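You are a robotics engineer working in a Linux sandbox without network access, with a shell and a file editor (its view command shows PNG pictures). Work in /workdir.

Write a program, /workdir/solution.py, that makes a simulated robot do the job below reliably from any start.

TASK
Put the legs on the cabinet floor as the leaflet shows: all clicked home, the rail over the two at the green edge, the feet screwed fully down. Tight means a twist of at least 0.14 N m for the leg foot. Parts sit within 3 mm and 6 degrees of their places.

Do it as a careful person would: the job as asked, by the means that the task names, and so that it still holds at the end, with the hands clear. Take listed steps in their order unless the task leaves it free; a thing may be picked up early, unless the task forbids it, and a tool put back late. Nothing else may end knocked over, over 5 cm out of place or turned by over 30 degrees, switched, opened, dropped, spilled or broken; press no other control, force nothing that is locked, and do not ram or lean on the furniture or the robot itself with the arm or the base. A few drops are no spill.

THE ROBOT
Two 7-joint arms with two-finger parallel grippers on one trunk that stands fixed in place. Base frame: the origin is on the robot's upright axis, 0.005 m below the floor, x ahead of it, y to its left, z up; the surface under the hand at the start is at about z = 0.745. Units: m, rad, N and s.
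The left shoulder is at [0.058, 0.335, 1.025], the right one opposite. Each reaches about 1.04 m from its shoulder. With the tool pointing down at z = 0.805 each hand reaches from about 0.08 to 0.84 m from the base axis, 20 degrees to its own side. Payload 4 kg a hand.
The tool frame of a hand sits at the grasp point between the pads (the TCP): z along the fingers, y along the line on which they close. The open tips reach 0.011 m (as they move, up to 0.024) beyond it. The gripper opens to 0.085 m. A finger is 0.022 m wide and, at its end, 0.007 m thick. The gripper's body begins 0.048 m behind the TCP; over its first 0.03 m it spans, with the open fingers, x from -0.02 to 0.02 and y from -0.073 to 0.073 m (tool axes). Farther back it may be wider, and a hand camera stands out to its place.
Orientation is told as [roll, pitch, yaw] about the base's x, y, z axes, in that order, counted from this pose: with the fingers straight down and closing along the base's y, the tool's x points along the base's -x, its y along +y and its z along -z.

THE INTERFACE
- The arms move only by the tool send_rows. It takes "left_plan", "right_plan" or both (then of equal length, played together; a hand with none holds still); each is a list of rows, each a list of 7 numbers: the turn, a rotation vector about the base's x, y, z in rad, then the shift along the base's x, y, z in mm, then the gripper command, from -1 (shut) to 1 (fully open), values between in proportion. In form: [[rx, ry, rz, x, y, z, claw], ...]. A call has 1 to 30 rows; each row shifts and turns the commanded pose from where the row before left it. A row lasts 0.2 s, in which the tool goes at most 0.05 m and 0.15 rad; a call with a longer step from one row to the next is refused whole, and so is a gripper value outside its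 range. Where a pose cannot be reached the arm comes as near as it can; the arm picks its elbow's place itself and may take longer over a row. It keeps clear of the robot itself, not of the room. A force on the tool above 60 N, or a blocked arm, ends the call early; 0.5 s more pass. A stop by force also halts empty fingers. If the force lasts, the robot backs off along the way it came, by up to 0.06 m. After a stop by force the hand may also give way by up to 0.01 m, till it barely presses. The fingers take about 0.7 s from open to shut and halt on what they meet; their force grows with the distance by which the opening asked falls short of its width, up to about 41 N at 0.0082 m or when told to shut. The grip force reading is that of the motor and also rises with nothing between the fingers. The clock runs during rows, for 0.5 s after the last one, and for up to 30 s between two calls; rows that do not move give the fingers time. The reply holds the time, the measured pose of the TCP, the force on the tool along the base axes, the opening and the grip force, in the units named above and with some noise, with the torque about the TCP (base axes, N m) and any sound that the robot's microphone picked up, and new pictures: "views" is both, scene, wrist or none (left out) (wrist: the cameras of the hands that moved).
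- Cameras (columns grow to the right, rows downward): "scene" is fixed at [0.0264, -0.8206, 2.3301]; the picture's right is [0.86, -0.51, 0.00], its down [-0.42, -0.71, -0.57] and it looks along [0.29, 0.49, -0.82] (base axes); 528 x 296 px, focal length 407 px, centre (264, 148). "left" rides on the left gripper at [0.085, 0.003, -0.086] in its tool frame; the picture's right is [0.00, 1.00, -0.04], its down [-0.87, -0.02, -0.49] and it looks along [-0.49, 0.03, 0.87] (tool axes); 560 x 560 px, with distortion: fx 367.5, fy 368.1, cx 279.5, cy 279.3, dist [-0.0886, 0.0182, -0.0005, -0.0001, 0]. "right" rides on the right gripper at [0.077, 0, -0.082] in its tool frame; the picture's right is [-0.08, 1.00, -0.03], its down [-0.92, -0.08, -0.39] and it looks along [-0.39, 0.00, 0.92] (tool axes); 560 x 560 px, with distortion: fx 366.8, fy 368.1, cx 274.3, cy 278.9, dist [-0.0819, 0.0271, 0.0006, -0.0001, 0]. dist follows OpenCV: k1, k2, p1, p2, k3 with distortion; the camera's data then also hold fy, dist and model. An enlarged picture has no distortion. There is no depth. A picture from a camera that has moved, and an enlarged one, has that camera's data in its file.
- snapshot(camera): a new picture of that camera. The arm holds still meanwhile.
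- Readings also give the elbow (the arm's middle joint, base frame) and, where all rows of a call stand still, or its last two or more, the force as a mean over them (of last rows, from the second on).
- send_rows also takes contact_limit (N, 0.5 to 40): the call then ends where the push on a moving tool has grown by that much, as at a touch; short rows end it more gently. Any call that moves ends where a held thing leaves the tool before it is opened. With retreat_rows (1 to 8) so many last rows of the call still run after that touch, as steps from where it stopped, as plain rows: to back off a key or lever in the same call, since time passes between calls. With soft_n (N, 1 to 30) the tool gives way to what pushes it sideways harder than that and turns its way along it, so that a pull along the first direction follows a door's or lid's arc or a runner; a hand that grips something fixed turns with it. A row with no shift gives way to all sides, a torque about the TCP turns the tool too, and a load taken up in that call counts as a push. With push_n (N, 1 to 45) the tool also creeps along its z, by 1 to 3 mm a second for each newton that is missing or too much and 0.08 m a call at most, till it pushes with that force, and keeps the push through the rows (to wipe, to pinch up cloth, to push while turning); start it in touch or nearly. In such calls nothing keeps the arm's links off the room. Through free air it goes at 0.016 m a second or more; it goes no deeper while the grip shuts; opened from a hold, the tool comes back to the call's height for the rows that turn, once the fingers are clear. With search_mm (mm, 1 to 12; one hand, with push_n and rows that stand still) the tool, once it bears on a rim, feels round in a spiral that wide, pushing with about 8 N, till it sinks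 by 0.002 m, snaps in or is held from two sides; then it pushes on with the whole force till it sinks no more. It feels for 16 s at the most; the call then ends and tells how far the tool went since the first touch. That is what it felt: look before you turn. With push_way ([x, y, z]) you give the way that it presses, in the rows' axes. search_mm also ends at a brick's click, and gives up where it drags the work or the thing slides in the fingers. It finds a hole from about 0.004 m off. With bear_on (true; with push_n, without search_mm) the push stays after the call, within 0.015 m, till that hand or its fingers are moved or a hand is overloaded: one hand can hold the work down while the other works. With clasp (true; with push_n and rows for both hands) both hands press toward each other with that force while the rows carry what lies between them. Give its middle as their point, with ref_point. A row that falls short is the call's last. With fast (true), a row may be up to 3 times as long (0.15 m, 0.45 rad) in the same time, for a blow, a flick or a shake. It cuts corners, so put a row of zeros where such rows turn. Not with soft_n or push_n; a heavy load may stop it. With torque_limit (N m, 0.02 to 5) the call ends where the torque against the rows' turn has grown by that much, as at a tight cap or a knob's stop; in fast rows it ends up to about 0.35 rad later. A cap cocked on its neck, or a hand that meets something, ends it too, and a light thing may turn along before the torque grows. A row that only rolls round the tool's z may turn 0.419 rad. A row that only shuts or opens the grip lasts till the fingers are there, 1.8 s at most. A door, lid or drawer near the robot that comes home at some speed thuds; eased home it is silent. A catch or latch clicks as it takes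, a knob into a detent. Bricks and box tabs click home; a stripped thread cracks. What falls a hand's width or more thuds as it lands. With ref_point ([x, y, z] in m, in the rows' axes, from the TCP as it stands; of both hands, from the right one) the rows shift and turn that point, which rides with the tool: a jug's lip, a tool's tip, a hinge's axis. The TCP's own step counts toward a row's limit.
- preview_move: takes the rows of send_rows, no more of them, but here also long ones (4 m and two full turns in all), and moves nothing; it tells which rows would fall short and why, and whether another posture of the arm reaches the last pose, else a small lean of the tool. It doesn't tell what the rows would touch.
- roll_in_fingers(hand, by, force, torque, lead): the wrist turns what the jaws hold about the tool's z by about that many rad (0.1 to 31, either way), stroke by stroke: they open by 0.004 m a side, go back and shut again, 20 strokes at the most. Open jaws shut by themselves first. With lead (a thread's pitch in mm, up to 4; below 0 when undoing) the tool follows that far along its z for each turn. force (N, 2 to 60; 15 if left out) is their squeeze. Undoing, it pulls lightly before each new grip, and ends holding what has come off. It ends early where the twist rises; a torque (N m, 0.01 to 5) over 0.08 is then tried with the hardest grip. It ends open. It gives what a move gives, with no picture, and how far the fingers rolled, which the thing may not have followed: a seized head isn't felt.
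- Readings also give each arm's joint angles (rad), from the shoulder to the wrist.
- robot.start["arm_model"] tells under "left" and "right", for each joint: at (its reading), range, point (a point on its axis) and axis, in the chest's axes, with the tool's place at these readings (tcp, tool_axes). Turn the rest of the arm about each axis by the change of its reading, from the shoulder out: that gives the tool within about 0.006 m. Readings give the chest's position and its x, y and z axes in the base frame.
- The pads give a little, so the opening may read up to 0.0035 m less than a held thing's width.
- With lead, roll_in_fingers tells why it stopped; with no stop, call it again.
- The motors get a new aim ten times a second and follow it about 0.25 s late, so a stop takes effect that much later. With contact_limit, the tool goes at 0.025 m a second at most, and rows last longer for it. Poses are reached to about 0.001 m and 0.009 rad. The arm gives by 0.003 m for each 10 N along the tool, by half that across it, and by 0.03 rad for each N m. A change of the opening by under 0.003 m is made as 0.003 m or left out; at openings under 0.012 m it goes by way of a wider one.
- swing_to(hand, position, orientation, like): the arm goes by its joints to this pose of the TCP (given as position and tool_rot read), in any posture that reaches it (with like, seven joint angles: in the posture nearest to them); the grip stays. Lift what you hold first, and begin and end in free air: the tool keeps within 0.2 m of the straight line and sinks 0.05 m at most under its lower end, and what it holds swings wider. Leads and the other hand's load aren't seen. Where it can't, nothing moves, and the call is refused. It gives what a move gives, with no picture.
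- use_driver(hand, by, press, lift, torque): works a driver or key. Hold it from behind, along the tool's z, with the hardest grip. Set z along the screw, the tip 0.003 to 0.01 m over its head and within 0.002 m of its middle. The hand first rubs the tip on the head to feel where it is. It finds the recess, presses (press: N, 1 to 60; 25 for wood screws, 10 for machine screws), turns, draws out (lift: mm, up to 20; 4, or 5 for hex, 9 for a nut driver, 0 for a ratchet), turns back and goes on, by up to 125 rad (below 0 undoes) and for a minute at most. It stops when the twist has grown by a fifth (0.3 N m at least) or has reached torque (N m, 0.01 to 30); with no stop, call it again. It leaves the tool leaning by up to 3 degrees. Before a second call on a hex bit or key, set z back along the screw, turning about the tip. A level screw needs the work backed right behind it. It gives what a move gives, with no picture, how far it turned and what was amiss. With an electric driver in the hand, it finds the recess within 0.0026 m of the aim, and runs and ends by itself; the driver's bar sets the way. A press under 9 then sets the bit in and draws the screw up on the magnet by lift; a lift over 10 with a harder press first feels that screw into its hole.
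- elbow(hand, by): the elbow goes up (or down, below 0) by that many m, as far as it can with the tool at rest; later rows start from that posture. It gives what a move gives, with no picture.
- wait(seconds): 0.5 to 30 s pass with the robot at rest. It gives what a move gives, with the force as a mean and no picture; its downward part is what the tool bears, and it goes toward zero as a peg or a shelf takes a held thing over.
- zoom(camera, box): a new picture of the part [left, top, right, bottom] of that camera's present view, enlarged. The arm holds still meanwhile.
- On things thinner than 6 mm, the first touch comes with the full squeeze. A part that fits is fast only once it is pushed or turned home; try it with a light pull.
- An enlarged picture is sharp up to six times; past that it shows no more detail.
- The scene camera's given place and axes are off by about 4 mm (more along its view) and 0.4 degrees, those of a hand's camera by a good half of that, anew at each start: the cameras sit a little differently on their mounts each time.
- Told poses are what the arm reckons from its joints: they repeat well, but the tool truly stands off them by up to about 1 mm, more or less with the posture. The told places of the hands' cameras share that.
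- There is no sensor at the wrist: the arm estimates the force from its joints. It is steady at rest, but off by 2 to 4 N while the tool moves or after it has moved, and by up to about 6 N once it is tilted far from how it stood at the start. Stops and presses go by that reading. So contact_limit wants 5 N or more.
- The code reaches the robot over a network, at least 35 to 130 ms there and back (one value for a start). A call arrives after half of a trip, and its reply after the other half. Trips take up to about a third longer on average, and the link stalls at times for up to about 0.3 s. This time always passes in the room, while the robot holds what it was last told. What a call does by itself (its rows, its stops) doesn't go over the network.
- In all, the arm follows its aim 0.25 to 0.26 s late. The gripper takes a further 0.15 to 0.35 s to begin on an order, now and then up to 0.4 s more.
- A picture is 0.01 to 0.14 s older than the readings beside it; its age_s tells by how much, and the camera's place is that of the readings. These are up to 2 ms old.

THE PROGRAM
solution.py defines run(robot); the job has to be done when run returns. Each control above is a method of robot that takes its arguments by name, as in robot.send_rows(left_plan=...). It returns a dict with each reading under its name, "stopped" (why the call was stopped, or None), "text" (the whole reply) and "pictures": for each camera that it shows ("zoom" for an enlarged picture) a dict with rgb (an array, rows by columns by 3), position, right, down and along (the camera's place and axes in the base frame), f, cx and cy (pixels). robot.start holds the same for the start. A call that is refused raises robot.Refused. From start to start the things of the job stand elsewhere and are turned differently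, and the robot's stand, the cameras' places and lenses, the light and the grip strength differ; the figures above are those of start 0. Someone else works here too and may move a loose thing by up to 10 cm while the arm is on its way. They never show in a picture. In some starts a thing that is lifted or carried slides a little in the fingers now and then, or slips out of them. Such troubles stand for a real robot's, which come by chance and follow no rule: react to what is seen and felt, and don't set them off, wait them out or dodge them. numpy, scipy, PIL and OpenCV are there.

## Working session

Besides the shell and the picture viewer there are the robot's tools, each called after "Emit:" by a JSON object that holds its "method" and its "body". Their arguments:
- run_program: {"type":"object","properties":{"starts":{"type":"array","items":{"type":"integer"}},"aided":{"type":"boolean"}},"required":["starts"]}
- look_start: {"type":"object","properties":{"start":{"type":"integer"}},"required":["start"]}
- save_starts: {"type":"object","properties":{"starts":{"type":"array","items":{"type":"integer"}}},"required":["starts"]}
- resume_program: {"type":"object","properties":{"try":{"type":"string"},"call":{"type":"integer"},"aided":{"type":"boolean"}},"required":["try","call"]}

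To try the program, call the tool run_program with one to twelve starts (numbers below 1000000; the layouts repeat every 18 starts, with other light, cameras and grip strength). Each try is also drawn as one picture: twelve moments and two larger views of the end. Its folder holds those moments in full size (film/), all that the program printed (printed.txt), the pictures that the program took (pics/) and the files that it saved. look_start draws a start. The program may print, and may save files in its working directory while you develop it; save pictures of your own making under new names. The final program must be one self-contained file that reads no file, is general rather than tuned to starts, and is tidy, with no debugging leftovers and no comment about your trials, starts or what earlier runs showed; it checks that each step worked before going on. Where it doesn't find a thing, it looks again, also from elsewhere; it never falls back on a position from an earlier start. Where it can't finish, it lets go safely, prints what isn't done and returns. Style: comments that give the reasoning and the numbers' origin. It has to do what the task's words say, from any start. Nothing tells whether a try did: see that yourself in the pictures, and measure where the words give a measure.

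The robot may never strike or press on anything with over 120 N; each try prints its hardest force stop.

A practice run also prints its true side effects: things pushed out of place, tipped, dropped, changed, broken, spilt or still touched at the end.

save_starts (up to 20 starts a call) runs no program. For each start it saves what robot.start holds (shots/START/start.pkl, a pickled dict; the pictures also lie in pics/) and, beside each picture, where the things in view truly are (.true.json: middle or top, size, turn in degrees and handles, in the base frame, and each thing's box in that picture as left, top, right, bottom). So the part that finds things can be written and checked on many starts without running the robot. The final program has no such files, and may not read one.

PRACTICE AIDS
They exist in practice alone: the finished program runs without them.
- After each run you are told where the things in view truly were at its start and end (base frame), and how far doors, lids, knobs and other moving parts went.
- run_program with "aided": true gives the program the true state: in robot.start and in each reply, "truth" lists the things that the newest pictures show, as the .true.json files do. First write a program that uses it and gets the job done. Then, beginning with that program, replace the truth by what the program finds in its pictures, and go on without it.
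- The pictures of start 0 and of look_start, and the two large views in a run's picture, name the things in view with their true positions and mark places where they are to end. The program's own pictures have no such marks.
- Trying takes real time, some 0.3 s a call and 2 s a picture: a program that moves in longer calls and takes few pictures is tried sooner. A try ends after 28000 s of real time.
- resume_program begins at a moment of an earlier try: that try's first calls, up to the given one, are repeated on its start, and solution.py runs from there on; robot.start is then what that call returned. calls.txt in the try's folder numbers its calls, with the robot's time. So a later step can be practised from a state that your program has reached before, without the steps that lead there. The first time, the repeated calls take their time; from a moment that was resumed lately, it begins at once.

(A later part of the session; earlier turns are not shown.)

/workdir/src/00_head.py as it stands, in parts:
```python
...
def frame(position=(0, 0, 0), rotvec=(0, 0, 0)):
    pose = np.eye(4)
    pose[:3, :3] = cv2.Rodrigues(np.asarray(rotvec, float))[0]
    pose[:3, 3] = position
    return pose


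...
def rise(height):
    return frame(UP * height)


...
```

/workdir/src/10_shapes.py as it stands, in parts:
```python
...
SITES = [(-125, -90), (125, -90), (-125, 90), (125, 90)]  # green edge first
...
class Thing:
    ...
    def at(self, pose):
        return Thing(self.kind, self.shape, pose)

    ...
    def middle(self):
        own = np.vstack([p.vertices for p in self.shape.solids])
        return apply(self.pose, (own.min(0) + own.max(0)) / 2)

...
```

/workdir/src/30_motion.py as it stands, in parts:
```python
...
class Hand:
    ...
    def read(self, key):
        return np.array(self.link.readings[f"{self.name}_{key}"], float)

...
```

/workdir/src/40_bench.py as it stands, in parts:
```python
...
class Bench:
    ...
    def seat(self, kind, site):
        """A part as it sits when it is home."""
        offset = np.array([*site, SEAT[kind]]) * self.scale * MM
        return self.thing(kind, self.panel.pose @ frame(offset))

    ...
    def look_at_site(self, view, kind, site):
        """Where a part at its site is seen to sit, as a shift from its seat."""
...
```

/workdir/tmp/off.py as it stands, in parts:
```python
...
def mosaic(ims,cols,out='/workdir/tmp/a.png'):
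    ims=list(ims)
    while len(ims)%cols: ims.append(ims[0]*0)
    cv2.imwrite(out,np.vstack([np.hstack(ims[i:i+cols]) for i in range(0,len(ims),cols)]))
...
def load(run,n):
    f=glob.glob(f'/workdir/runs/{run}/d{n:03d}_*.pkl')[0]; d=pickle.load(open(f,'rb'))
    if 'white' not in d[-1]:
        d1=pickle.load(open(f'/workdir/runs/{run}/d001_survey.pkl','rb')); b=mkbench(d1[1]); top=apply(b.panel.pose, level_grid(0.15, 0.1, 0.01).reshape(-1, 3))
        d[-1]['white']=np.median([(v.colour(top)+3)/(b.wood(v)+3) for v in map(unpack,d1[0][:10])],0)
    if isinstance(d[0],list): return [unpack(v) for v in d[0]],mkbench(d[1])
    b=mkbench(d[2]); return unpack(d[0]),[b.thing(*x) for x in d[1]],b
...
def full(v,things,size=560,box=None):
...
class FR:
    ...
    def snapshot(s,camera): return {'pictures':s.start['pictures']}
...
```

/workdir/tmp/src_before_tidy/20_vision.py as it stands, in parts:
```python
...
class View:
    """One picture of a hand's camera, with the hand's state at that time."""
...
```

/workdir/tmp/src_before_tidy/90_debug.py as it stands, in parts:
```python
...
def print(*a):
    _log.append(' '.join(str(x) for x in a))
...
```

Emit:
{"method": "run_program", "body": {"starts": [1008,1012,1005], "aided": true}}

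```text
start 1008: the program ran to its end; ended at 1302 s after 494 calls; force stops 0; side effects: none; picture: runs/024_start1008/film.png
truly, at the start (base frame, m): plinth rail middle [0.587, -0.36, 0.755], turned 177.0 degrees; knock-in leg holder middle [0.593, -0.097, 0.761], turned -74.0 degrees; knock-in leg holder middle [0.452, -0.17, 0.761], turned -23.0 degrees; knock-in leg holder middle [0.579, 0.592, 0.761], turned -55.0 degrees; knock-in leg holder middle [0.474, 0.431, 0.761], turned -87.0 degrees; cabinet leg middle [0.746, 0.481, 0.765], turned -178.0 degrees; cabinet leg middle [0.712, -0.068, 0.796], turned -75.0 degrees; cabinet leg middle [0.592, 0.467, 0.765], turned 37.0 degrees; cabinet leg middle [0.834, -0.13, 0.765], turned -23.0 degrees; leg foot middle [0.559, -0.203, 0.761], turned 117.0 degrees; leg foot middle [0.365, 0.441, 0.761], turned -82.0 degrees; leg foot middle [0.403, 0.564, 0.761], turned 22.0 degrees; leg foot middle [0.719, -0.197, 0.761], turned -176.0 degrees; cabinet floor panel middle [0.551, 0.15, 0.755], turned -86.0 degrees; leaflet middle [0.864, 0.192, 0.872], turned -81.0 degrees
truly, at the end (base frame, m): plinth rail middle [0.463, 0.143, 0.839], turned -86.0 degrees; knock-in leg holder middle [0.648, 0.035, 0.771], turned -86.0 degrees; knock-in leg holder middle [0.472, 0.021, 0.771], turned -86.0 degrees; knock-in leg holder middle [0.63, 0.279, 0.771], turned -86.0 degrees; knock-in leg holder middle [0.454, 0.266, 0.771], turned -86.0 degrees; cabinet leg middle [0.472, 0.021, 0.82], turned 120.0 degrees; cabinet leg middle [0.63, 0.279, 0.82], turned 149.0 degrees; cabinet leg middle [0.648, 0.035, 0.82], turned 163.0 degrees; cabinet leg middle [0.454, 0.266, 0.82], turned -41.0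 degrees; leg foot middle [0.648, 0.035, 0.868], turned 82.0 degrees; leg foot middle [0.472, 0.021, 0.868], turned 171.0 degrees; leg foot middle [0.63, 0.279, 0.868], turned -67.0 degrees; leg foot middle [0.454, 0.266, 0.868], turned 164.0 degrees
All parts are home and the feet are tight. cpu 101

start 1012: the program ran to its end; ended at 1496 s after 633 calls; force stops 0; side effects: none; picture: runs/024_start1012/film.png
truly, at the start (base frame, m): plinth rail middle [0.518, -0.616, 0.752], turned -41.0 degrees; knock-in leg holder middle [0.453, 0.206, 0.759], turned -55.0 degrees; knock-in leg holder middle [0.627, 0.181, 0.759], turned -122.0 degrees; knock-in leg holder middle [0.496, 0.401, 0.759], turned 159.0 degrees; knock-in leg holder middle [0.544, -0.433, 0.759], turned -85.0 degrees; cabinet leg middle [0.547, 0.18, 0.762], turned -75.0 degrees; cabinet leg middle [0.746, -0.345, 0.762], turned -146.0 degrees; cabinet leg middle [0.793, 0.278, 0.762], turned -104.0 degrees; cabinet leg middle [0.745, -0.465, 0.762], turned 50.0 degrees; leg foot middle [0.727, 0.184, 0.759], turned 41.0 degrees; leg foot middle [0.618, -0.381, 0.759], turned 3.0 degrees; leg foot middle [0.447, -0.411, 0.759], turned 179.0 degrees; leg foot middle [0.651, -0.457, 0.759], turned -10.0 degrees; cabinet floor panel middle [0.543, -0.113, 0.753], turned -94.0 degrees
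truly, at the end (base frame, m): plinth rail middle [0.455, -0.106, 0.836], turned 87.0 degrees; knock-in leg holder middle [0.622, -0.24, 0.769], turned -94.0 degrees; knock-in leg holder middle [0.638, 0.002, 0.769], turned -94.0 degrees; knock-in leg holder middle [0.463, 0.014, 0.769], turned 86.0 degrees; knock-in leg holder middle [0.447, -0.228, 0.769], turned -94.0 degrees; cabinet leg middle [0.622, -0.24, 0.817], turned 171.0 degrees; cabinet leg middle [0.463, 0.014, 0.817], turned -145.0 degrees; cabinet leg middle [0.638, 0.002, 0.817], turned 125.0 degrees; cabinet leg middle [0.447, -0.228, 0.817], turned 51.0 degrees; leg foot middle [0.638, 0.002, 0.865], turned -167.0 degrees; leg foot middle [0.447, -0.228, 0.865], turned -163.0 degrees; leg foot middle [0.463, 0.014, 0.865], turned 47.0 degrees; leg foot middle [0.622, -0.24, 0.865], turned -163.0 degrees
the leg slipped out of the fingers.; the leg slipped out of the fingers.; All parts are home and the feet are tight. cpu 188

start 1005: the program ran to its end; ended at 1574 s after 639 calls; force stops 0; side effects: none; picture: runs/024_start1005/film.png
truly, at the start (base frame, m): plinth rail middle [0.538, -0.492, 0.746], turned 19.0 degrees; knock-in leg holder middle [0.541, 0.256, 0.752], turned 96.0 degrees; knock-in leg holder middle [0.632, 0.262, 0.752], turned 38.0 degrees; knock-in leg holder middle [0.762, -0.371, 0.752], turned -50.0 degrees; knock-in leg holder middle [0.509, -0.332, 0.752], turned 73.0 degrees; cabinet leg middle [0.824, 0.222, 0.755], turned 62.0 degrees; cabinet leg middle [0.695, -0.311, 0.755], turned -98.0 degrees; cabinet leg middle [0.609, 0.367, 0.755], turned -67.0 degrees; cabinet leg middle [0.88, -0.357, 0.755], turned -81.0 degrees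; leg foot middle [0.484, 0.352, 0.752], turned 68.0 degrees; leg foot middle [0.699, 0.218, 0.752], turned -137.0 degrees; leg foot middle [0.419, -0.362, 0.752], turned 131.0 degrees; leg foot middle [0.605, -0.301, 0.752], turned 34.0 degrees; cabinet floor panel middle [0.566, -0.051, 0.746], turned -100.0 degrees
truly, at the end (base frame, m): plinth rail middle [0.462, -0.016, 0.826], turned 64.0 degrees; knock-in leg holder middle [0.41, -0.121, 0.761], turned 64.0 degrees; knock-in leg holder middle [0.663, 0.015, 0.761], turned 64.0 degrees; knock-in leg holder middle [0.512, 0.089, 0.761], turned 64.0 degrees; knock-in leg holder middle [0.56, -0.195, 0.761], turned 64.0 degrees; cabinet leg middle [0.663, 0.015, 0.808], turned -153.0 degrees; cabinet leg middle [0.41, -0.121, 0.808], turned 109.0 degrees; cabinet leg middle [0.512, 0.089, 0.808], turned 65.0 degrees; leg foot middle [0.41, -0.121, 0.854], turned 109.0 degrees; leg foot middle [0.663, 0.015, 0.854], turned -72.0 degrees; leg foot middle [0.512, 0.089, 0.854], turned -53.0 degrees; leg foot middle [0.56, -0.194, 0.854], turned 130.0 degrees
the panel is no longer where it was.; the panel is no longer where it was.; All parts are home and the feet are tight. cpu 174
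```

```bash
cd /workdir && ./lg 024 1005 170 | grep -n -e 'track panel' -e PLAN -e FINISH -e screw -e Looking -e PARTS | tail -75
```

```text
94:[181] track panel [1.094 -0.960] -0.032 [0.944 0.940 0.930]
100:[187] FINISH 346.4 right leg (125, 90)
102:[192] track panel [0.767 -0.073] -0.084 [0.885 0.88 0.882]
110:[203] track panel [0.364 0.454 ] 0.069 [0.888 0.891 0.891 ]
112:[203] PLAN 376.9 left leg [0.824 0.222 0.755] slant -52.5 to (-125, 90) cost -12.0
119:[215] track panel [-0.806 0.533] 0.001 [0.864 0.860 0.864]
125:[221] FINISH 409.7 left leg (-125, 90)
127:[224] track panel [0.031 -0.185] 0.038 [0.877 0.876 0.877]
135:[235] track panel [-0.207 -1.137] -0.064 [0.839 0.839 0.841]
137:[235] PLAN 429.7 right leg [0.695 -0.309 0.755] slant -60.0 to (125, -90) cost -10.4
143:[246] track panel [-0.455 1.314] 0.043 [0.804 0.802 0.807]
149:[252] FINISH 466.5 right leg (125, -90)
150:[254] track panel [-0.119 -1.307] 0.095 [0.923 0.923 0.923]
158:[265] track panel [1.348 0.046] -0.082 [0.854 0.854 0.857]
160:[265] PLAN 485.4 right leg [0.883 -0.355 0.755] slant -90.0 to [0.566 -0.051 0.773] cost 7.1
169:[281] PLAN 516.9 left leg [0.566 -0.051 0.773] slant -67.5 to (-125, -90) cost -9.3
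175:[291] track panel [-0.666 1.024 ] 0.086 [0.874 0.876 0.876]
181:[297] FINISH 548.1 left leg (-125, -90)
182:[299] track panel [-0.437 -0.715] 0.002 [0.918 0.918 0.918]
190:[310] track panel [0.326 -0.936] -0.064 [0.831 0.829 0.831]
192:[310] PLAN 566.9 right rail [0.538 -0.490 0.746] slant 0.0 to (0, -90) cost -11.8
200:[323] track panel [-0.232 1.34 ] -0.149 [0.853 0.852 0.852]
206:[329] FINISH 603.1 right rail (0, -90)
208:[335] PLAN 614.6 right foot [0.606 -0.299 0.752] slant 0.0 to (125, 90) cost -15.7
214:[343] track panel [0.265 -0.215] 0.069 [0.848 0.841 0.841]
220:[349] FINISH 637.1 right foot (125, 90)
222:[352] track panel [0.041 -0.455] -0.037 [0.869 0.869 0.872]
226:[356] screw 15.9 [0.628 -0.180 0.878] [0.34 0.15 -0.02] []
227:[357] screw the twist at the wrist rose to the torque asked for 1.239 [0.628 -0.180 0.878] [0.1 0.26 0.07] []
228:[358] screw the twist at the wrist rose to the torque asked for 0.017 [0.628 -0.180 0.878] [0.11 0.31 0.05] []
229:[363] track panel [-0.091 -0.701 ] -0.082 [0.793 0.795 0.786]
231:[363] PLAN 751.2 left foot [0.699 0.218 0.752] slant 0.0 to (-125, 90) cost -14.8
237:[373] track panel [0.502 1.277] 0.106 [0.848 0.850 0.848]
243:[379] FINISH 782.9 left foot (-125, 90)
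244:[381] track panel [-0.470 -0.041] -0.072 [0.850 0.849 0.849]
248:[385] screw 15.9 [0.67 0.048 0.878 ] [-0.11 0.21 -0.17] []
249:[386] screw the twist at the wrist rose to the torque asked for 1.204 [0.670 0.048 0.879 ] [0.04 0.02 -0.05] []
250:[387] screw the twist at the wrist rose to the torque asked for 0.035 [0.670 0.049 0.879] [-0.27 0.11 0.12] []
251:[392] track panel [-4.2 4.4] -3.0 [0.562 0.841 0.841]
253:[392] PLAN 897.2 left foot [0.484 0.352 0.752] slant -7.5 to (125, -90) cost -12.8
260:[402] track panel [-0.023 -0.760] -0.086 [0.960 0.960 0.960]
266:[408] FINISH 925.2 left foot (125, -90)
267:[410] track panel [-0.31 0.032] 0.006 [0.851 0.851 0.855]
271:[414] screw 15.9 [0.453 -0.139 0.879] [0.03 0.07 -0.08] []
272:[415] screw the twist at the wrist rose to the torque asked for 1.239 [0.453 -0.140 0.879] [0.24 0.11 -0.07] []
273:[416] screw the twist at the wrist rose to the torque asked for 0.035 [0.453 -0.140 0.879] [-0.15 0.06 0.05] []
274:[421] track panel [-0.618 -0.23 ] -0.160 [0.870 0.875 0.872]
276:[421] PLAN 1036.5 right foot [0.420 -0.360 0.752] slant -15.0 to (-125, -90) cost -12.5
283:[434] track panel [-0.2 1.6] -0.032 [0.881 0.878 0.878]
289:[440] FINISH 1073.9 right foot (-125, -90)
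290:[442] track panel [0.422 -0.727 ] 0.015 [0.821 0.821 0.819]
294:[446] screw 15.7 [0.507 0.087 0.878] [0.03 0.41 0.06] []
295:[447] screw the twist at the wrist rose to the torque asked for 1.239 [0.507 0.087 0.878] [0.3 0.4 0.1] []
296:[448] screw the twist at the wrist rose to the torque asked for 0.035 [0.507 0.087 0.879] [0.27 0.06 -0.06] []
297:[453] track panel [-5. -3.] -2.7 [0.256 0.302 0.335]
298:Looking again, because the panel is no longer where it was.
302:[505] track panel [0.424 -0.396] 0.207 [0.765 0.766 0.765]
304:PARTS placed {('foot', (-125, -90))}
305:[505] FINISH 1262.7 left foot (-125, -90)
306:[509] track panel [-0.000 -0.089] 0.055 [0.916 0.911 0.916]
310:[513] screw the twist at the wrist rose to the torque asked for 0.035 [0.511 0.087 0.878] [-0.22 -0.1 -0.13] []
311:[514] screw the twist at the wrist rose to the torque asked for 0.035 [0.511 0.087 0.879] [-0.06 0.13 -0.12] []
312:[519] track panel [-6.5 -1.1] -3.7 [0.256 0.319 0.365]
313:Looking again, because the panel is no longer where it was.
319:[573] track panel [2.4 -5.7] 0.153 [0.819 0.819 0.818 ]
321:PARTS placed {('foot', (-125, -90))}
322:[573] FINISH 1412.6 left foot (-125, -90)
324:[578] track panel [-0.366 0.547] -0.015 [0.994 0.994 0.994]
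328:[582] screw the twist at the wrist rose to the torque asked for 0.035 [0.513 0.087 0.876] [0.01 -0.13 -0.04] []
329:[583] screw the twist at the wrist rose to the torque asked for 0.035 [0.513 0.087 0.877] [-0.07 -0.02 0.03] []
330:[588] track panel [-0.005 -0.640] -0.011 [0.849 0.847 0.849]
332:[590] track panel [-0.146 0.496] 0.077 [0.985 0.985 0.985]
339:[601] track panel [0.2 -1.9] -0.049 [0.870 0.870 0.874]
346:[612] track panel [2. 0.8] 0.069 [0.865 0.865 0.865]
354:[625] track panel [-1.422 0.379 ] -0.095 [0.884 0.884 0.875]
```

```bash
cd /workdir && ./lg 024 1005 190 | sed -n '243,251p;289,297p;305,312p;322,330p'; sed -n '381,393p;505,520p' runs/024_start1005/calls.txt; grep -h "^\[.*\] panel" runs/024_start1005/log.txt
```

```text
[379] FINISH 782.9 left foot (-125, 90)
[381] track panel [-0.470 -0.041] -0.072 [0.850 0.849 0.849]
[381] height foot (-125, 90) 0.837 [0.3 -0.1 6.6] ERR [0.6 0.5 0.6] tilt 0.1/0
[383] grasp [-0.663 0.199 -0.031]
[384] settle [0.663 -0.199 0.031] [-0.071 0.246 0.189] [-0.636 -0.399 -0.268] [-0.072 0.245 -0.325]
[385] screw 15.9 [0.67 0.048 0.878 ] [-0.11 0.21 -0.17] []
[386] screw the twist at the wrist rose to the torque asked for 1.204 [0.670 0.048 0.879 ] [0.04 0.02 -0.05] []
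[387] screw the twist at the wrist rose to the torque asked for 0.035 [0.670 0.049 0.879] [-0.27 0.11 0.12] []
[392] track panel [-4.2 4.4] -3.0 [0.562 0.841 0.841]
[440] FINISH 1073.9 right foot (-125, -90)
[442] track panel [0.422 -0.727 ] 0.015 [0.821 0.821 0.819]
[442] height foot (-125, -90) 0.85 [0.1 -0. 6.7] ERR [-0.1 -0.5 0.6] tilt 0.0/0
[444] grasp [-0.006 0.023 0.220]
[445] settle [0.006 -0.023 -0.220] [0.322 0.088 0.147] [0.006 0.176 0.079] [-0.158 -0.165 0.205]
[446] screw 15.7 [0.507 0.087 0.878] [0.03 0.41 0.06] []
[447] screw the twist at the wrist rose to the torque asked for 1.239 [0.507 0.087 0.878] [0.3 0.4 0.1] []
[448] screw the twist at the wrist rose to the torque asked for 0.035 [0.507 0.087 0.879] [0.27 0.06 -0.06] []
[453] track panel [-5. -3.] -2.7 [0.256 0.302 0.335]
[505] FINISH 1262.7 left foot (-125, -90)
[509] track panel [-0.000 -0.089] 0.055 [0.916 0.911 0.916]
[509] height foot (-125, -90) 0.825 [0.1 0.1 1.9] ERR [1.9 -0.1 1.8] tilt 0.0/0
[511] grasp [0.580 0.548 -0.119]
[512] settle [-0.580 -0.548 0.119] [-0.069 0.146 0.099] [-0.580 -0.748 0.219] [-0.069 0.146 0.099]
[513] screw the twist at the wrist rose to the torque asked for 0.035 [0.511 0.087 0.878] [-0.22 -0.1 -0.13] []
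[514] screw the twist at the wrist rose to the torque asked for 0.035 [0.511 0.087 0.879] [-0.06 0.13 -0.12] []
[519] track panel [-6.5 -1.1] -3.7 [0.256 0.319 0.365]
[573] FINISH 1412.6 left foot (-125, -90)
[576] residual [0.6 1.6 0.4]
[578] track panel [-0.366 0.547] -0.015 [0.994 0.994 0.994]
[578] height foot (-125, -90) 0.812 [0.121 -0.929 0.938 ] ERR [0.6 0.5 0.8] tilt 0.2/0
[580] grasp [-0.134 -0.876 -0.221 ]
[581] settle [0.134 0.876 0.221 ] [0.131 -0.383 -0.217] [-0.565 0.476 0.621 ] [-0.052 0.153 -0.217]
[582] screw the twist at the wrist rose to the torque asked for 0.035 [0.513 0.087 0.876] [0.01 -0.13 -0.04] []
[583] screw the twist at the wrist rose to the torque asked for 0.035 [0.513 0.087 0.877] [-0.07 -0.02 0.03] []
[588] track panel [-0.005 -0.640] -0.011 [0.849 0.847 0.849]
381 784.1 s snapshot
382 785.8 s send_rows
383 789.1 s send_rows
384 789.8 s send_rows
385 855.9 s roll_in_fingers
386 880.8 s roll_in_fingers
387 893.1 s roll_in_fingers
388 894.2 s send_rows
389 895.3 s send_rows
390 896.3 s send_rows
391 897.2 s send_rows
392 897.2 s snapshot
393 901.8 s send_rows
505 1262.7 s snapshot
506 1295.1 s send_rows
507 1297.5 s swing_to
508 1301.3 s send_rows
509 1301.3 s snapshot
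510 1303.0 s send_rows
511 1306.3 s send_rows
512 1307.0 s send_rows
513 1319.4 s roll_in_fingers
514 1331.1 s roll_in_fingers
515 1332.2 s send_rows
516 1333.3 s send_rows
517 1334.5 s send_rows
518 1335.2 s send_rows
519 1335.3 s snapshot
520 1340.4 s send_rows
[57] panel [ 0.566  -0.0512  0.7543] 80.0 0.931 [array([ 0.4939,  2.3693, -0.02  ]), array([ 1.0355,  1.7382, -0.5201])]
```

```bash
cd /workdir && for r in runs/02[0124]_start*; do [ -f $r/log.txt ] && python3 - $r <<'E'
import sys,re
L=open(sys.argv[1]+'/log.txt').read().split('\n')
out=[];pend=False;sc=''
for l in L:
    if '] panel' in l: sc=l.split(']')[2].split()[1]
    if '] screw' in l: pend=True
    elif 'track panel' in l and pend:
        m=re.search(r'track panel \[(.*?)\] (\S+)',l); out.append('%.1f'%float(m.group(2))); pend=False
print(sys.argv[1][5:],sc,' '.join(out))
E
done
```

```text
020_start22 0.9708 -0.0 -0.7 -0.0 -0.1
020_start23 0.9931 -0.0 -0.1 -0.0
020_start24 0.9857 -0.1 0.0 0.0
020_start25 1.0713 0.1 0.0 0.0 -1.0 -0.1
020_start26 1.0411 
020_start27 1.0127 0.1 0.0 -0.2 0.0
020_start28 1.0431 
020_start29 0.9236 -0.0 -0.4 -1.6 -2.6
021_start30 0.9679 0.0 -0.1 0.1 0.0
021_start31 1.0071 
021_start32 1.0283 0.0 -0.1 -0.1 0.0
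021_start33 0.9323 -0.1 0.0 -1.3 -0.2
021_start34 1.081 -0.1 -0.0 -0.0 0.0
021_start35 1.0449 0.0 -0.0 -0.0 -0.0
021_start36 0.9802 0.0 0.0 -0.0 -0.1
021_start37 1.0586 
022_start38 0.9848 -0.0 -0.0 0.0 0.1
022_start39 1.033 0.1 -0.0 -0.1 -0.0
022_start40 0.9709 -0.1 -0.8 0.0 -0.1
022_start41 0.9937 -0.0 -0.0 -0.1 -0.1
022_start42 0.9857 -0.1 0.1 -0.0 0.1
022_start43 1.0723 0.2 0.0 -0.1 0.0
022_start44 1.0397 -0.2 0.0 -0.3 0.2
022_start45 1.0109 0.1 -0.0 -0.1 -0.1
022_start46 1.0428 -0.1 -0.1 -0.0 0.0
022_start47 0.9229 0.0 -0.5 -1.0 -1.0
022_start48 0.9678 0.0 -0.1 -0.0 -0.1
022_start49 1.0074 -0.0 -0.0 0.1 0.0
024_start1005 0.931 -0.1 -3.0 -0.2 -2.7 -3.7 -0.0
024_start1008 0.9806 -0.0 -0.2 -0.1 0.1
024_start1012 0.97 -0.0 -0.1 -0.0 -0.1
```

```bash
cd /workdir && grep -n -A1 "height foot" runs/024_start1008/log.txt | head -24 | cut -c1-150
cat > tmp/t40.py <<'E'
exec(open('/workdir/tmp/off.py').read())
import json
VERB=True
def rebuild(ref,run,name):
    j=json.load(open(f'/workdir/runs/{run}/pics/{name}.json')); j['rgb']=cv2.imread(f'/workdir/runs/{run}/pics/{name}.png')[:,:,::-1]
    told=frame(j['position']); told[:3,:3]=np.column_stack([j[k] for k in ('right','down','along')])
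    return View(j,ref.hand_name,told@inv(ref.told)@ref.tool,0.085,inv(ref.told)@ref.pose)
E
ls runs/024_start1008/*.pkl | tail -32 | xargs -n1 basename | tr '\n' ' '; ls runs/023_start1008/pics | grep png | sed -n '70,95p' | tr '\n' ' '
```

```text
310:[339] height foot (-125, 90) 0.7976 [0.6 0.  8.8] ERR [-0.   0.7  1.2] tilt 0.2/0
311-      pic 049_height
--
318:[350] height foot (-125, 90) 0.7159 [0.5 0.4 1.7] ERR [ 0.9 -0.5  1.2] tilt 0.1/1
319-      pic 050_height
--
341:[375] height foot (-125, -90) 0.8571 [-0.1  0.2  7.8] ERR [0.  0.8 0.2] tilt 0.1/0
342-      pic 054_height
--
349:[386] height foot (-125, -90) 0.7841 [-0.0747 -0.1688  0.2912] ERR [-1.3 -0.5 -0.3] tilt 0.0/0
350-      pic 055_height
--
370:[404] height foot (125, 90) 0.8072 [ 0.6 -0.   8.1] ERR [ 0.4 -0.   0.5] tilt 0.2/0
371-      pic 059_height
--
378:[415] height foot (125, 90) 0.7931 [-0.0165 -0.2196  0.1795] ERR [ 0.8  0.3 -0.4] tilt 0.0/0
379-      pic 060_height
--
399:[434] height foot (125, -90) 0.8434 [-0.1  0.4  7.5] ERR [-0.2  0.1 -0.1] tilt 0.1/0
400-      pic 064_height
--
407:[445] height foot (125, -90) 0.6556 [0.9 0.3 1.6] ERR [ 0.5 -1.4  1. ] tilt 0.2/1
408-      pic 065_height
--
d039_load.pkl d040_site.pkl d041_height.pkl d042_height.pkl d043_again.pkl d044_load.pkl d045_site.pkl d046_again.pkl d047_load.pkl d048_site.pkl d049_height.pkl d050_height.pkl d051_again.pkl d052_load.pkl d053_site.pkl d054_height.pkl d055_height.pkl d056_again.pkl d057_load.pkl d058_site.pkl d059_height.pkl d060_height.pkl d061_again.pkl d062_load.pkl d063_site.pkl d064_height.pkl d065_height.pkl d066_height.pkl d067_height.pkl d068_height.pkl d069_height.pkl end.pkl 369_left.png 378_left.png 391_left.png 395_right.png 404_right.png 419_left.png 425_left.png 427_left.png 429_left.png 431_left.png 433_left.png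 435_left.png 437_left.png 439_left.png 441_left.png 443_left.png 446_left.png 452_right.png 454_right.png 456_right.png 458_right.png 460_right.png 463_right.png 465_right.png 467_right.png 469_right.png 
```

```bash
cd /workdir && cat >> tmp/t40.py <<'E'
if __name__=='__main__':
  ims=[]
  for name in ('419_left','714_left','774_left'):
    ref,T,b=load('024_start1008',54)
    v=rebuild(ref,'023_start1008',name)
    print(name,b.fast-{(k,s) for k in('holder','leg') for s in SITES},b.loose and [(t.kind,t.middle()) for t in b.loose])
    try: print(b.look_at_site(v,'foot',(-125,-90)))
    except Mishap as m: print(m)
    s=b.seat('foot',(-125,-90))
    ims.append(full(v,[s.at(rise(0.008)@s.pose)],500,(180,200,170)))
  mosaic(ims,3)
E
python3 tmp/t40.py
```

```text
419_left {('rail', (0, -90)), ('foot', (-125, 90))} [('foot', array([ 0.56 , -0.203,  0.761])), ('foot', array([0.365, 0.442, 0.761]))]
track panel [0.145 0.021] 0.057 [0.91 0.91 0.91]
height foot (-125, -90) 0.345 [-0.399 -0.691  4.755] 
the foot does not sit at its place
714_left {('rail', (0, -90)), ('foot', (-125, 90))} [('foot', array([ 0.56 , -0.203,  0.761])), ('foot', array([0.365, 0.442, 0.761]))]
track panel [-0.125  0.248] 0.071 [0.944 0.944 0.944]
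height foot (-125, -90) 0.357 [-0.368 -0.699  4.375] 
the foot does not sit at its place
774_left {('rail', (0, -90)), ('foot', (-125, 90))} [('foot', array([ 0.56 , -0.203,  0.761])), ('foot', array([0.365, 0.442, 0.761]))]
track panel [ 0.4  -0.39] 0.043 [0.905 0.905 0.905]
height foot (-125, -90) 0.369 [-0.408 -0.661  4.667] 
the foot does not sit at its place
```

View /workdir/tmp/a.png

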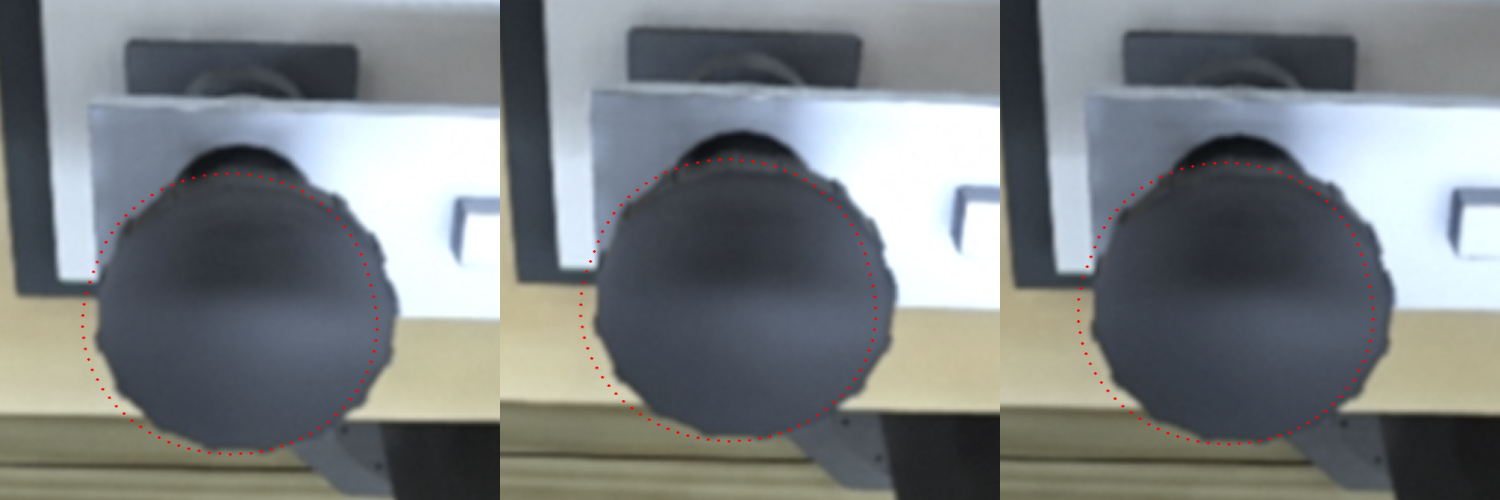

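```bash
cd /workdir && for r in runs/02[24]_start*; do python3 - $r <<'E'
import sys,re,pickle
L=open(sys.argv[1]+'/log.txt').read().split('\n')
out={}
for l in L:
    m=re.search(r'height foot (\(.*?\)) (\S+) \[(.*?)\] ERR.*tilt \S+/(\S+)',l)
    if m and float(m.group(2))>0.3: out.setdefault(m.group(1),[]).append('%s:%.2f'%(m.group(4),float(m.group(2))))
E=pickle.load(open(sys.argv[1]+'/end.pkl','rb'))
print(sys.argv[1][5:],' | '.join(' '.join(v) for v in out.values()).replace(':0.',':.'),'END',[t['tilt'] for t in E if t['name']!='leaflet' and t.get('tilt')])
E
done; sed -n '342,372p' runs/023_start1008/calls.txt | tr '\n' ';'
```

```text
022_start38 0:.81 0:.79 0:.86 | 0:.81 0:.86 0:.82 | 0:.83 1:.71 1:.82 | 0:.87 0:.87 0:.87 END []
022_start39 0:.77 0:.82 0:.85 | 0:.32 0:.85 0:.88 0:.83 | 0:.81 1:.77 1:.85 | 0:.80 0:.81 0:.82 END []
022_start40 0:.82 0:.81 0:.83 | 0:.84 0:.75 0:.81 | 0:.84 0:.83 0:.88 | 0:.84 0:.81 0:.84 END []
022_start41 0:.76 0:.72 0:.81 | 0:.81 0:.79 0:.85 | 0:.81 0:.74 0:.82 | 0:.83 0:.71 0:.82 END []
022_start42 0:.81 0:.77 0:.81 | 0:.80 1:.71 1:.81 | 0:.85 0:.70 0:.71 | 0:.82 0:.94 0:.86 END []
022_start43 0:.80 0:.80 0:.75 | 0:.81 0:.75 0:.84 | 0:.85 0:.85 0:.88 | 0:.87 0:.82 0:.92 END []
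022_start44 0:.82 0:.65 0:.81 | 0:.87 0:.76 0:.83 | 0:.80 0:.77 0:.91 | 0:.87 0:.72 0:.89 END []
022_start45 0:.79 0:.70 0:.84 | 0:.77 0:.75 0:.81 | 0:.81 0:.74 0:.92 | 0:.83 0:.83 0:.88 END []
022_start46 0:.81 0:.82 0:.82 | 0:.81 0:.87 0:.82 | 0:.87 0:.80 0:.79 | 0:.78 0:.72 0:.69 END []
022_start47 0:.89 0:.81 0:.92 | 0:.76 0:.73 0:.77 | 0:.87 0:.81 0:.89 | 0:.86 0:.74 0:.94 END []
022_start48 0:.83 0:.69 0:.82 | 0:.83 0:.80 0:.81 | 0:.83 0:.85 0:.89 | 0:.79 0:.79 0:.89 END []
022_start49 0:.84 0:.80 0:.81 | 0:.86 0:.77 0:.92 | 0:.81 0:.85 0:.87 | 0:.85 0:.89 0:.80 END []
024_start1005 0:.81 0:.71 0:.81 | 0:.84 0:.59 0:.80 | 0:.82 0:.81 0:.82 | 0:.85 0:.77 0:.82 0:.79 0:.81 0:.95 0:.89 END []
024_start1008 0:.80 1:.72 1:.81 | 0:.86 0:.78 0:.86 | 0:.81 0:.79 0:.87 | 0:.84 1:.66 1:.87 END []
024_start1012 0:.84 0:.80 0:.88 | 0:.89 0:.95 0:.82 | 0:.83 0:.90 0:.93 | 0:.88 0:.86 0:.94 END []
342 729.2 s send_rows;343 730.4 s send_rows;344 731.6 s send_rows;345 732.5 s send_rows;346 732.7 s snapshot;347 738.6 s send_rows;348 740.3 s swing_to;349 743.9 s send_rows;350 744.1 s snapshot;351 745.5 s send_rows;352 748.9 s send_rows;353 749.6 s send_rows;354 751.5 s send_rows;355 758.1 s send_rows;356 759.6 s send_rows;357 760.4 s send_rows;358 760.4 s snapshot;359 762.6 s send_rows;360 763.4 s send_rows;361 764.8 s send_rows;362 766.3 s send_rows;363 767.4 s send_rows;364 784.9 s send_rows;365 786.0 s send_rows;366 787.1 s send_rows;367 789.0 s send_rows;368 790.2 s send_rows;369 795.5 s send_rows;370 797.6 s swing_to;371 800.7 s send_rows;372 800.8 s snapshot;
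```

```bash
cd /workdir && sed -n '373,392p' runs/023_start1008/calls.txt | tr '\n' ';'; python3 -c "
import cv2,numpy as np
ims=[cv2.resize(cv2.imread(f'runs/023_start1008/pics/{n}.png'),(460,460)) for n in ('369_left','378_left','391_left','395_right','404_right','419_left')]
cv2.imwrite('tmp/a.png',np.vstack([np.hstack(ims[:3]),np.hstack(ims[3:])]))
"
```

```text
373 804.3 s send_rows;374 805.2 s swing_to;375 811.8 s send_rows;376 813.3 s send_rows;377 814.1 s send_rows;378 814.1 s snapshot;379 816.9 s send_rows;380 817.0 s snapshot;381 819.7 s send_rows;382 819.8 s snapshot;383 822.5 s send_rows;384 822.6 s snapshot;385 825.4 s send_rows;386 825.4 s snapshot;387 829.0 s send_rows;388 829.0 s snapshot;389 831.0 s send_rows;390 831.0 s snapshot;391 832.2 s send_rows;392 832.2 s snapshot;
```

View /workdir/tmp/a.png

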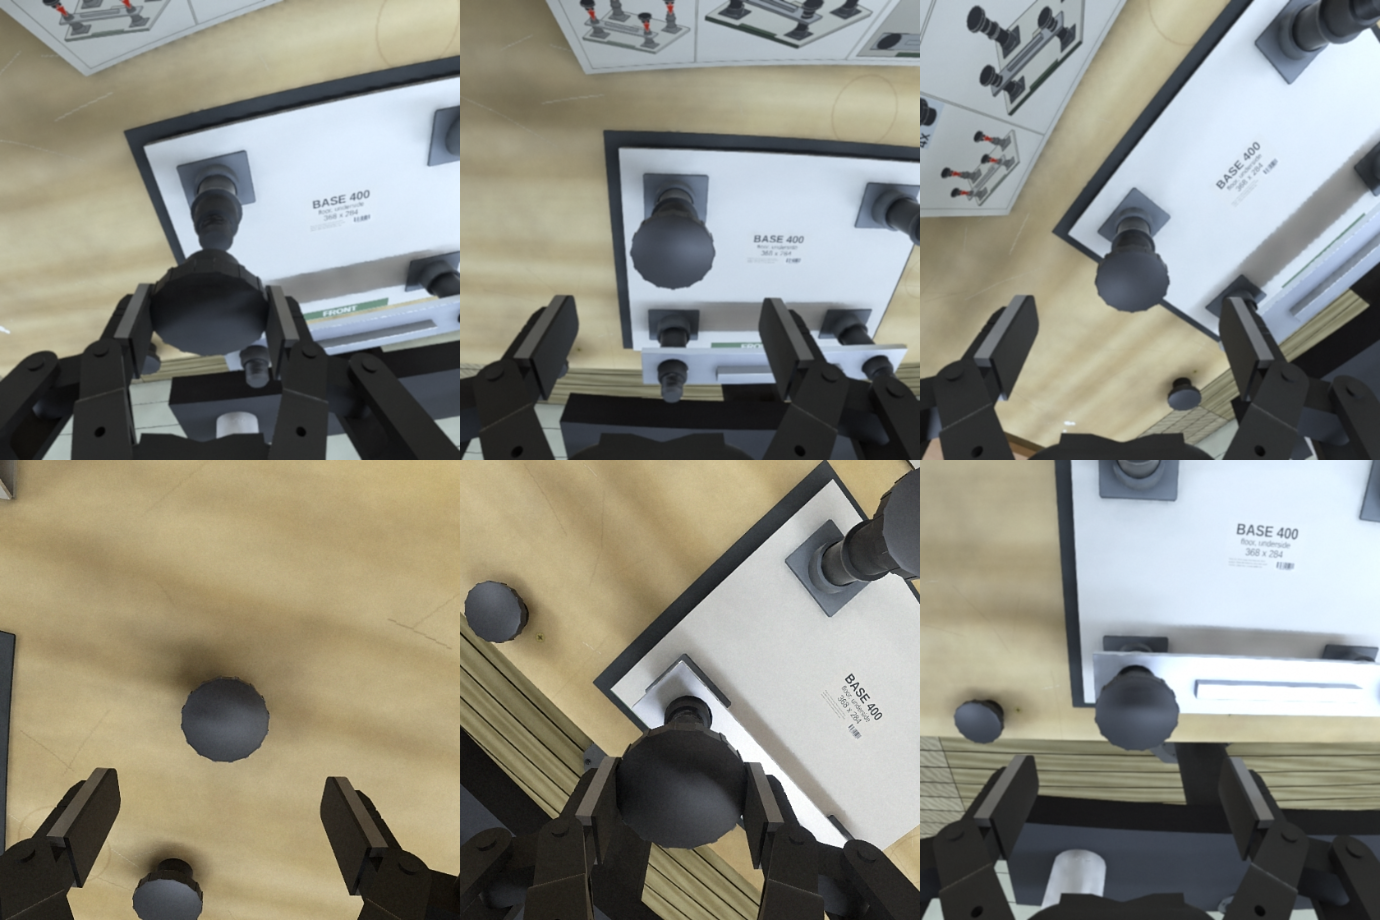

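```bash
cd /workdir && for r in runs/01[89]_start* runs/02[0124]_start*; do [ -f $r/log.txt ] && python3 - $r <<'E'
import sys,re
L=open(sys.argv[1]+'/log.txt').read().split('\n')
T={int(l.split()[0]):float(l.split()[1]) for l in open(sys.argv[1]+'/calls.txt') if l[0].isdigit()}
cur=None;seq=[]
def flush():
    if cur and any('search' in s or 'soft' in s for s in seq[:3]) and any('search' in s for s in seq): print(sys.argv[1][5:],cur,' '.join(seq))
for l in L:
    m=re.match(r'\[(\d+)\] (\w+)',l)
    if not m: continue
    n=int(m.group(1))
    if m.group(2) in('PLAN','FINISH'): flush(); cur=' '.join(l.split()[3:5])+' '+(re.findall(r'slant (\S+)',l) or [''])[0]; seq=[]
    elif m.group(2)=='short':
        s=l.split()[2]
        if not seq or seq[-1]!=s: seq.append(s)
    elif m.group(2)=='push': seq.append('search(%.0fs)'%(T[n]-T[n-1]) if 'search' in l else 'soft'+l.split()[2])
flush()
E
done; echo; grep -h -B1 -A4 "push 10 {'soft" runs/02[24]_start*/log.txt | grep -e short | awk '{printf "%s ",$3}' | cut -c1-900
cat > solution.py <<'E'
def run(robot):
    def show(r):
        print({k:r[k] for k in ('right_position','right_tool_rot','right_contact_force','right_torque','stopped') if k in r})
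        T=robot.snapshot(camera='right').get('truth') or []
        print([(t['name'][-6:],t['centre'],t['tilt']) for t in T if abs(t['centre'][0]-0.454)<0.02 and abs(t['centre'][1]-0.265)<0.15])
    show(robot.start)
    still=[[0,0,0,0,0,0,-1]]*5
    show(robot.send_rows(right_plan=still,push_n=10,push_way=[0,0,-1],soft_n=3))
    show(robot.send_rows(right_plan=[[0,0,0,0,0,-1,-1]]*15,contact_limit=1))
    show(robot.send_rows(right_plan=still,push_n=10,push_way=[0,0,-1],search_mm=5))
    show(robot.send_rows(right_plan=[[0,0,0,0,0,-1,-1]]*15,contact_limit=1))
E
```

```text
018_start10 left holder -7.5 9.4 soft30 9.4 search(5s) -0.317 soft45
018_start11 left holder 7.5 8.1 soft30 6.9 search(7s) -2.0 soft45
018_start15 left leg 45.0 16.2 soft10 6.5 search(17s) 2.5
018_start16 left holder -7.5 9.5 soft30 9.5 search(18s) -0.8517 soft45
018_start18 left holder 0.0 8.8 soft30 7.4 search(6s) -1.486 soft45
018_start21 right holder 0.0 9.3 soft30 7.7 search(8s) -2.6 soft45
018_start9 right leg 15.0 29.0 soft10 29.0 search(13s) 20.9 29.9 soft10 29.9 search(16s) 12.4 29.7 soft10 29.2 search(3s) 11.8
018_start9 right leg 22.5 20.9 soft10 21.1 search(3s) 4.3
020_start24 left holder 0.0 8.9 soft30 7.4 search(8s) -1.6 soft45
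020_start25 left holder -7.5 10.0 soft30 9.4 search(6s) -1.2036 soft45
020_start27 left holder 0.0 9.1 soft30 8.8 search(6s) -0.1943 soft45
020_start29 left holder 7.5 8.7 soft30 7.0 search(9s) 6.9 7.2 soft30 0.4334 soft45
021_start31 left leg 45.0 16.5 soft10 16.8 search(18s) 0.0729
021_start31 right leg -67.5 23.9 soft10 23.9 search(16s) 12.7 1.7
021_start34 left holder -7.5 10.1 soft30 9.6 search(7s) -0.3349 soft45
021_start35 left holder -7.5 9.4 soft30 7.9 search(9s) -1.9 soft45
021_start37 left holder -7.5 13.1 soft30 12.5 search(6s) 2.8 soft45
022_start38 left leg 67.5 15.5 soft10 15.4 search(17s) 15.6 18.4 soft10 18.3 search(17s) 16.9 16.3 soft10 8.2 search(18s) 1.1603
022_start38 right rail 0.0 5.1 soft10 5.0 search(17s) 4.0
022_start41 left holder -15.0 9.3 soft30 9.1 search(6s) 0.6778 soft45
024_start1012 left leg 45.0 16.3 soft10 16.2 search(9s) -0.4337

15.5 15.4 18.4 18.3 16.3 8.2 5.1 5.0 17.8 1.7 1.7 15.6 6.3 6.3 18.0 2.0 2.0 16.7 1.0801 1.0801 16.5 1.1701 1.1701 15.3 2.6 2.6 15.2 2.1 2.1 15.1 7.7 7.7 15.4 7.7 7.7 15.9 8.1 8.1 15.9 7.7 7.7 16.3 16.2 17.4 2.7 2.7 
```

Emit:
{"method": "resume_program", "body": {"try": "023_start1008", "call": 361, "aided": true}}

```text
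start 1008: the program ran to its end; ended at 786 s after 9 calls; force stops 0; side effects: legs foot3 is still touched; picture: runs/025_start1008/film.png
truly, at the start (base frame, m): plinth rail middle [0.587, -0.36, 0.755], turned 177.0 degrees; knock-in leg holder middle [0.593, -0.097, 0.761], turned -74.0 degrees; knock-in leg holder middle [0.452, -0.17, 0.761], turned -23.0 degrees; knock-in leg holder middle [0.579, 0.592, 0.761], turned -55.0 degrees; knock-in leg holder middle [0.474, 0.431, 0.761], turned -87.0 degrees; cabinet leg middle [0.746, 0.481, 0.765], turned -178.0 degrees; cabinet leg middle [0.712, -0.068, 0.796], turned -75.0 degrees; cabinet leg middle [0.592, 0.467, 0.765], turned 37.0 degrees; cabinet leg middle [0.834, -0.13, 0.765], turned -23.0 degrees; leg foot middle [0.559, -0.203, 0.761], turned 117.0 degrees; leg foot middle [0.365, 0.441, 0.761], turned -82.0 degrees; leg foot middle [0.403, 0.564, 0.761], turned 22.0 degrees; leg foot middle [0.719, -0.197, 0.761], turned -176.0 degrees; cabinet floor panel middle [0.551, 0.15, 0.755], turned -86.0 degrees; leaflet middle [0.864, 0.192, 0.872], turned -81.0 degrees
truly, at the end (base frame, m): plinth rail middle [0.464, 0.142, 0.84], turned -86.0 degrees; knock-in leg holder middle [0.648, 0.035, 0.771], turned -86.0 degrees; knock-in leg holder middle [0.472, 0.021, 0.771], turned -86.0 degrees; knock-in leg holder middle [0.629, 0.28, 0.772], turned -86.0 degrees; knock-in leg holder middle [0.453, 0.265, 0.772], turned -86.0 degrees; cabinet leg middle [0.472, 0.021, 0.82], turned -53.0 degrees; cabinet leg middle [0.629, 0.28, 0.82], turned 157.0 degrees; cabinet leg middle [0.648, 0.035, 0.82], turned 164.0 degrees; cabinet leg middle [0.454, 0.264, 0.821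], turned -41.0 degrees; leg foot middle [0.559, -0.203, 0.761], turned 117.0 degrees; leg foot middle [0.365, 0.441, 0.761], turned -82.0 degrees; leg foot middle [0.629, 0.281, 0.869], turned -69.0 degrees; leg foot middle [0.454, 0.262, 0.877], turned -144.0 degrees; cabinet floor panel middle [0.551, 0.15, 0.755], turned -86.0 degrees; leaflet middle [0.864, 0.192, 0.872], turned -81.0 degrees
{'right_position': [0.4543, 0.2647, 0.9083], 'right_tool_rot': [0.003, 0.136, -2.283], 'right_contact_force': [-1.1, 1.0, 3.3], 'right_torque': [-0.36, 0.01, 0.05], 'stopped': "stopped in row 2 (right hand): the force on the tool changed by as much as was asked; the commanded pose now lies on the row's line, as far along as the tool got"}
[('h rail', [0.463, 0.144, 0.839], 0), ('holder', [0.453, 0.266, 0.771], 0), ('et leg', [0.453, 0.266, 0.82], 0), ('g foot', [0.455, 0.266, 0.885], 0)]
{'right_position': [0.4537, 0.265, 0.908], 'right_tool_rot': [0.002, 0.138, -2.285], 'right_contact_force': [-2.8, -0.5, 9.6], 'right_torque': [-0.46, 0.04, 0.12], 'stopped': None}
[('h rail', [0.463, 0.144, 0.839], 0), ('holder', [0.453, 0.266, 0.771], 0), ('et leg', [0.453, 0.266, 0.82], 0), ('g foot', [0.454, 0.267, 0.885], 0)]
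{'right_position': [0.4536, 0.2649, 0.9079], 'right_tool_rot': [0.002, 0.136, -2.283], 'right_contact_force': [-2.0, -0.1, 1.5], 'right_torque': [-0.15, -0.23, 0.0], 'stopped': "stopped in row 2 (right hand): the force on the tool changed by as much as was asked; the commanded pose now lies on the row's line, as far along as the tool got"}
[('h rail', [0.463, 0.144, 0.839], 0), ('holder', [0.453, 0.266, 0.771], 0), ('et leg', [0.453, 0.266, 0.82], 0), ('g foot', [0.454, 0.266, 0.884], 0)]
{'right_position': [0.4541, 0.2596, 0.9], 'right_tool_rot': [-0.024, 0.162, -2.295], 'right_contact_force': [-4.5, 12.5, 5.7], 'right_torque': [0.42, 0.05, -0.07], 'stopped': None}
[('h rail', [0.464, 0.142, 0.84], 0), ('holder', [0.453, 0.265, 0.772], 2), ('et leg', [0.454, 0.264, 0.821], 2), ('g foot', [0.454, 0.262, 0.877], 2)]
{'right_position': [0.4539, 0.2597, 0.9001], 'right_tool_rot': [-0.024, 0.164, -2.293], 'right_contact_force': [-1.8, 1.0, 0.1], 'right_torque': [-0.05, -0.11, -0.04], 'stopped': "stopped in row 2 (right hand): the force on the tool changed by as much as was asked; the commanded pose now lies on the row's line, as far along as the tool got"}
[('h rail', [0.464, 0.142, 0.84], 0), ('holder', [0.453, 0.265, 0.772], 2), ('et leg', [0.454, 0.264, 0.821], 2), ('g foot', [0.454, 0.262, 0.877], 2)]
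```

```bash
cd /workdir && cat > tmp/probe.py <<'E'
def run(robot):
    def show(r):
        print({k[6:]:r[k] for k in ('right_position','right_contact_force') if k in r},r['time'])
        T=robot.snapshot(camera='right').get('truth') or []
        print([(t['name'][-6:],t['centre'],t['tilt']) for t in T if abs(t['centre'][0]-0.454)<0.02 and abs(t['centre'][1]-0.265)<0.05])
    still=[[0,0,0,0,0,0,-1]]*5
    for o in OPTS:
        show(robot.send_rows(right_plan=still,push_way=[0,0,-1],**o))
        robot.send_rows(right_plan=[[0,0,0,0,0,-1,-1]]*15,contact_limit=1)
E
(echo "OPTS=[dict(push_n=10,search_mm=2)]"; cat tmp/probe.py) > solution.py
```

```text
(no output)
```

Emit:
{"method": "resume_program", "body": {"try": "023_start1008", "call": 361, "aided": true}}

```text
start 1008: the program ran to its end; ended at 770 s after 3 calls; force stops 0; side effects: legs foot3 is still touched; picture: runs/026_start1008/film.png
truly, at the start (base frame, m): plinth rail middle [0.587, -0.36, 0.755], turned 177.0 degrees; knock-in leg holder middle [0.593, -0.097, 0.761], turned -74.0 degrees; knock-in leg holder middle [0.452, -0.17, 0.761], turned -23.0 degrees; knock-in leg holder middle [0.579, 0.592, 0.761], turned -55.0 degrees; knock-in leg holder middle [0.474, 0.431, 0.761], turned -87.0 degrees; cabinet leg middle [0.746, 0.481, 0.765], turned -178.0 degrees; cabinet leg middle [0.712, -0.068, 0.796], turned -75.0 degrees; cabinet leg middle [0.592, 0.467, 0.765], turned 37.0 degrees; cabinet leg middle [0.834, -0.13, 0.765], turned -23.0 degrees; leg foot middle [0.559, -0.203, 0.761], turned 117.0 degrees; leg foot middle [0.365, 0.441, 0.761], turned -82.0 degrees; leg foot middle [0.403, 0.564, 0.761], turned 22.0 degrees; leg foot middle [0.719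, -0.197, 0.761], turned -176.0 degrees; cabinet floor panel middle [0.551, 0.15, 0.755], turned -86.0 degrees; leaflet middle [0.864, 0.192, 0.872], turned -81.0 degrees
truly, at the end (base frame, m): plinth rail middle [0.464, 0.144, 0.839], turned -86.0 degrees; knock-in leg holder middle [0.648, 0.035, 0.771], turned -86.0 degrees; knock-in leg holder middle [0.629, 0.279, 0.772], turned -86.0 degrees; knock-in leg holder middle [0.453, 0.266, 0.771], turned -86.0 degrees; cabinet leg middle [0.472, 0.021, 0.82], turned -53.0 degrees; cabinet leg middle [0.629, 0.28, 0.82], turned 157.0 degrees; cabinet leg middle [0.648, 0.035, 0.82], turned 164.0 degrees; cabinet leg middle [0.454, 0.266, 0.82], turned -41.0 degrees; leg foot middle [0.559, -0.203, 0.761], turned 117.0 degrees; leg foot middle [0.365, 0.441, 0.761], turned -82.0 degrees; leg foot middle [0.629, 0.281, 0.869], turned -69.0 degrees; leg foot middle [0.454, 0.266, 0.876], turned -143.0 degrees; cabinet floor panel middle [0.551, 0.15, 0.755], turned -86.0 degrees; leaflet middle [0.864, 0.192, 0.872], turned -81.0 degrees
{'position': [0.454, 0.2645, 0.8996], 'contact_force': [-1.7, -0.4, 1.1]} 768.5
[('holder', [0.453, 0.266, 0.771], 0), ('et leg', [0.454, 0.266, 0.82], 0), ('g foot', [0.454, 0.266, 0.876], 0)]
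```

```bash
cd /workdir && (echo "OPTS=[dict(push_n=10,soft_n=1),dict(push_n=20,soft_n=3),dict(push_n=30,soft_n=3)]"; cat tmp/probe.py) > solution.py
```

```text
(no output)
```

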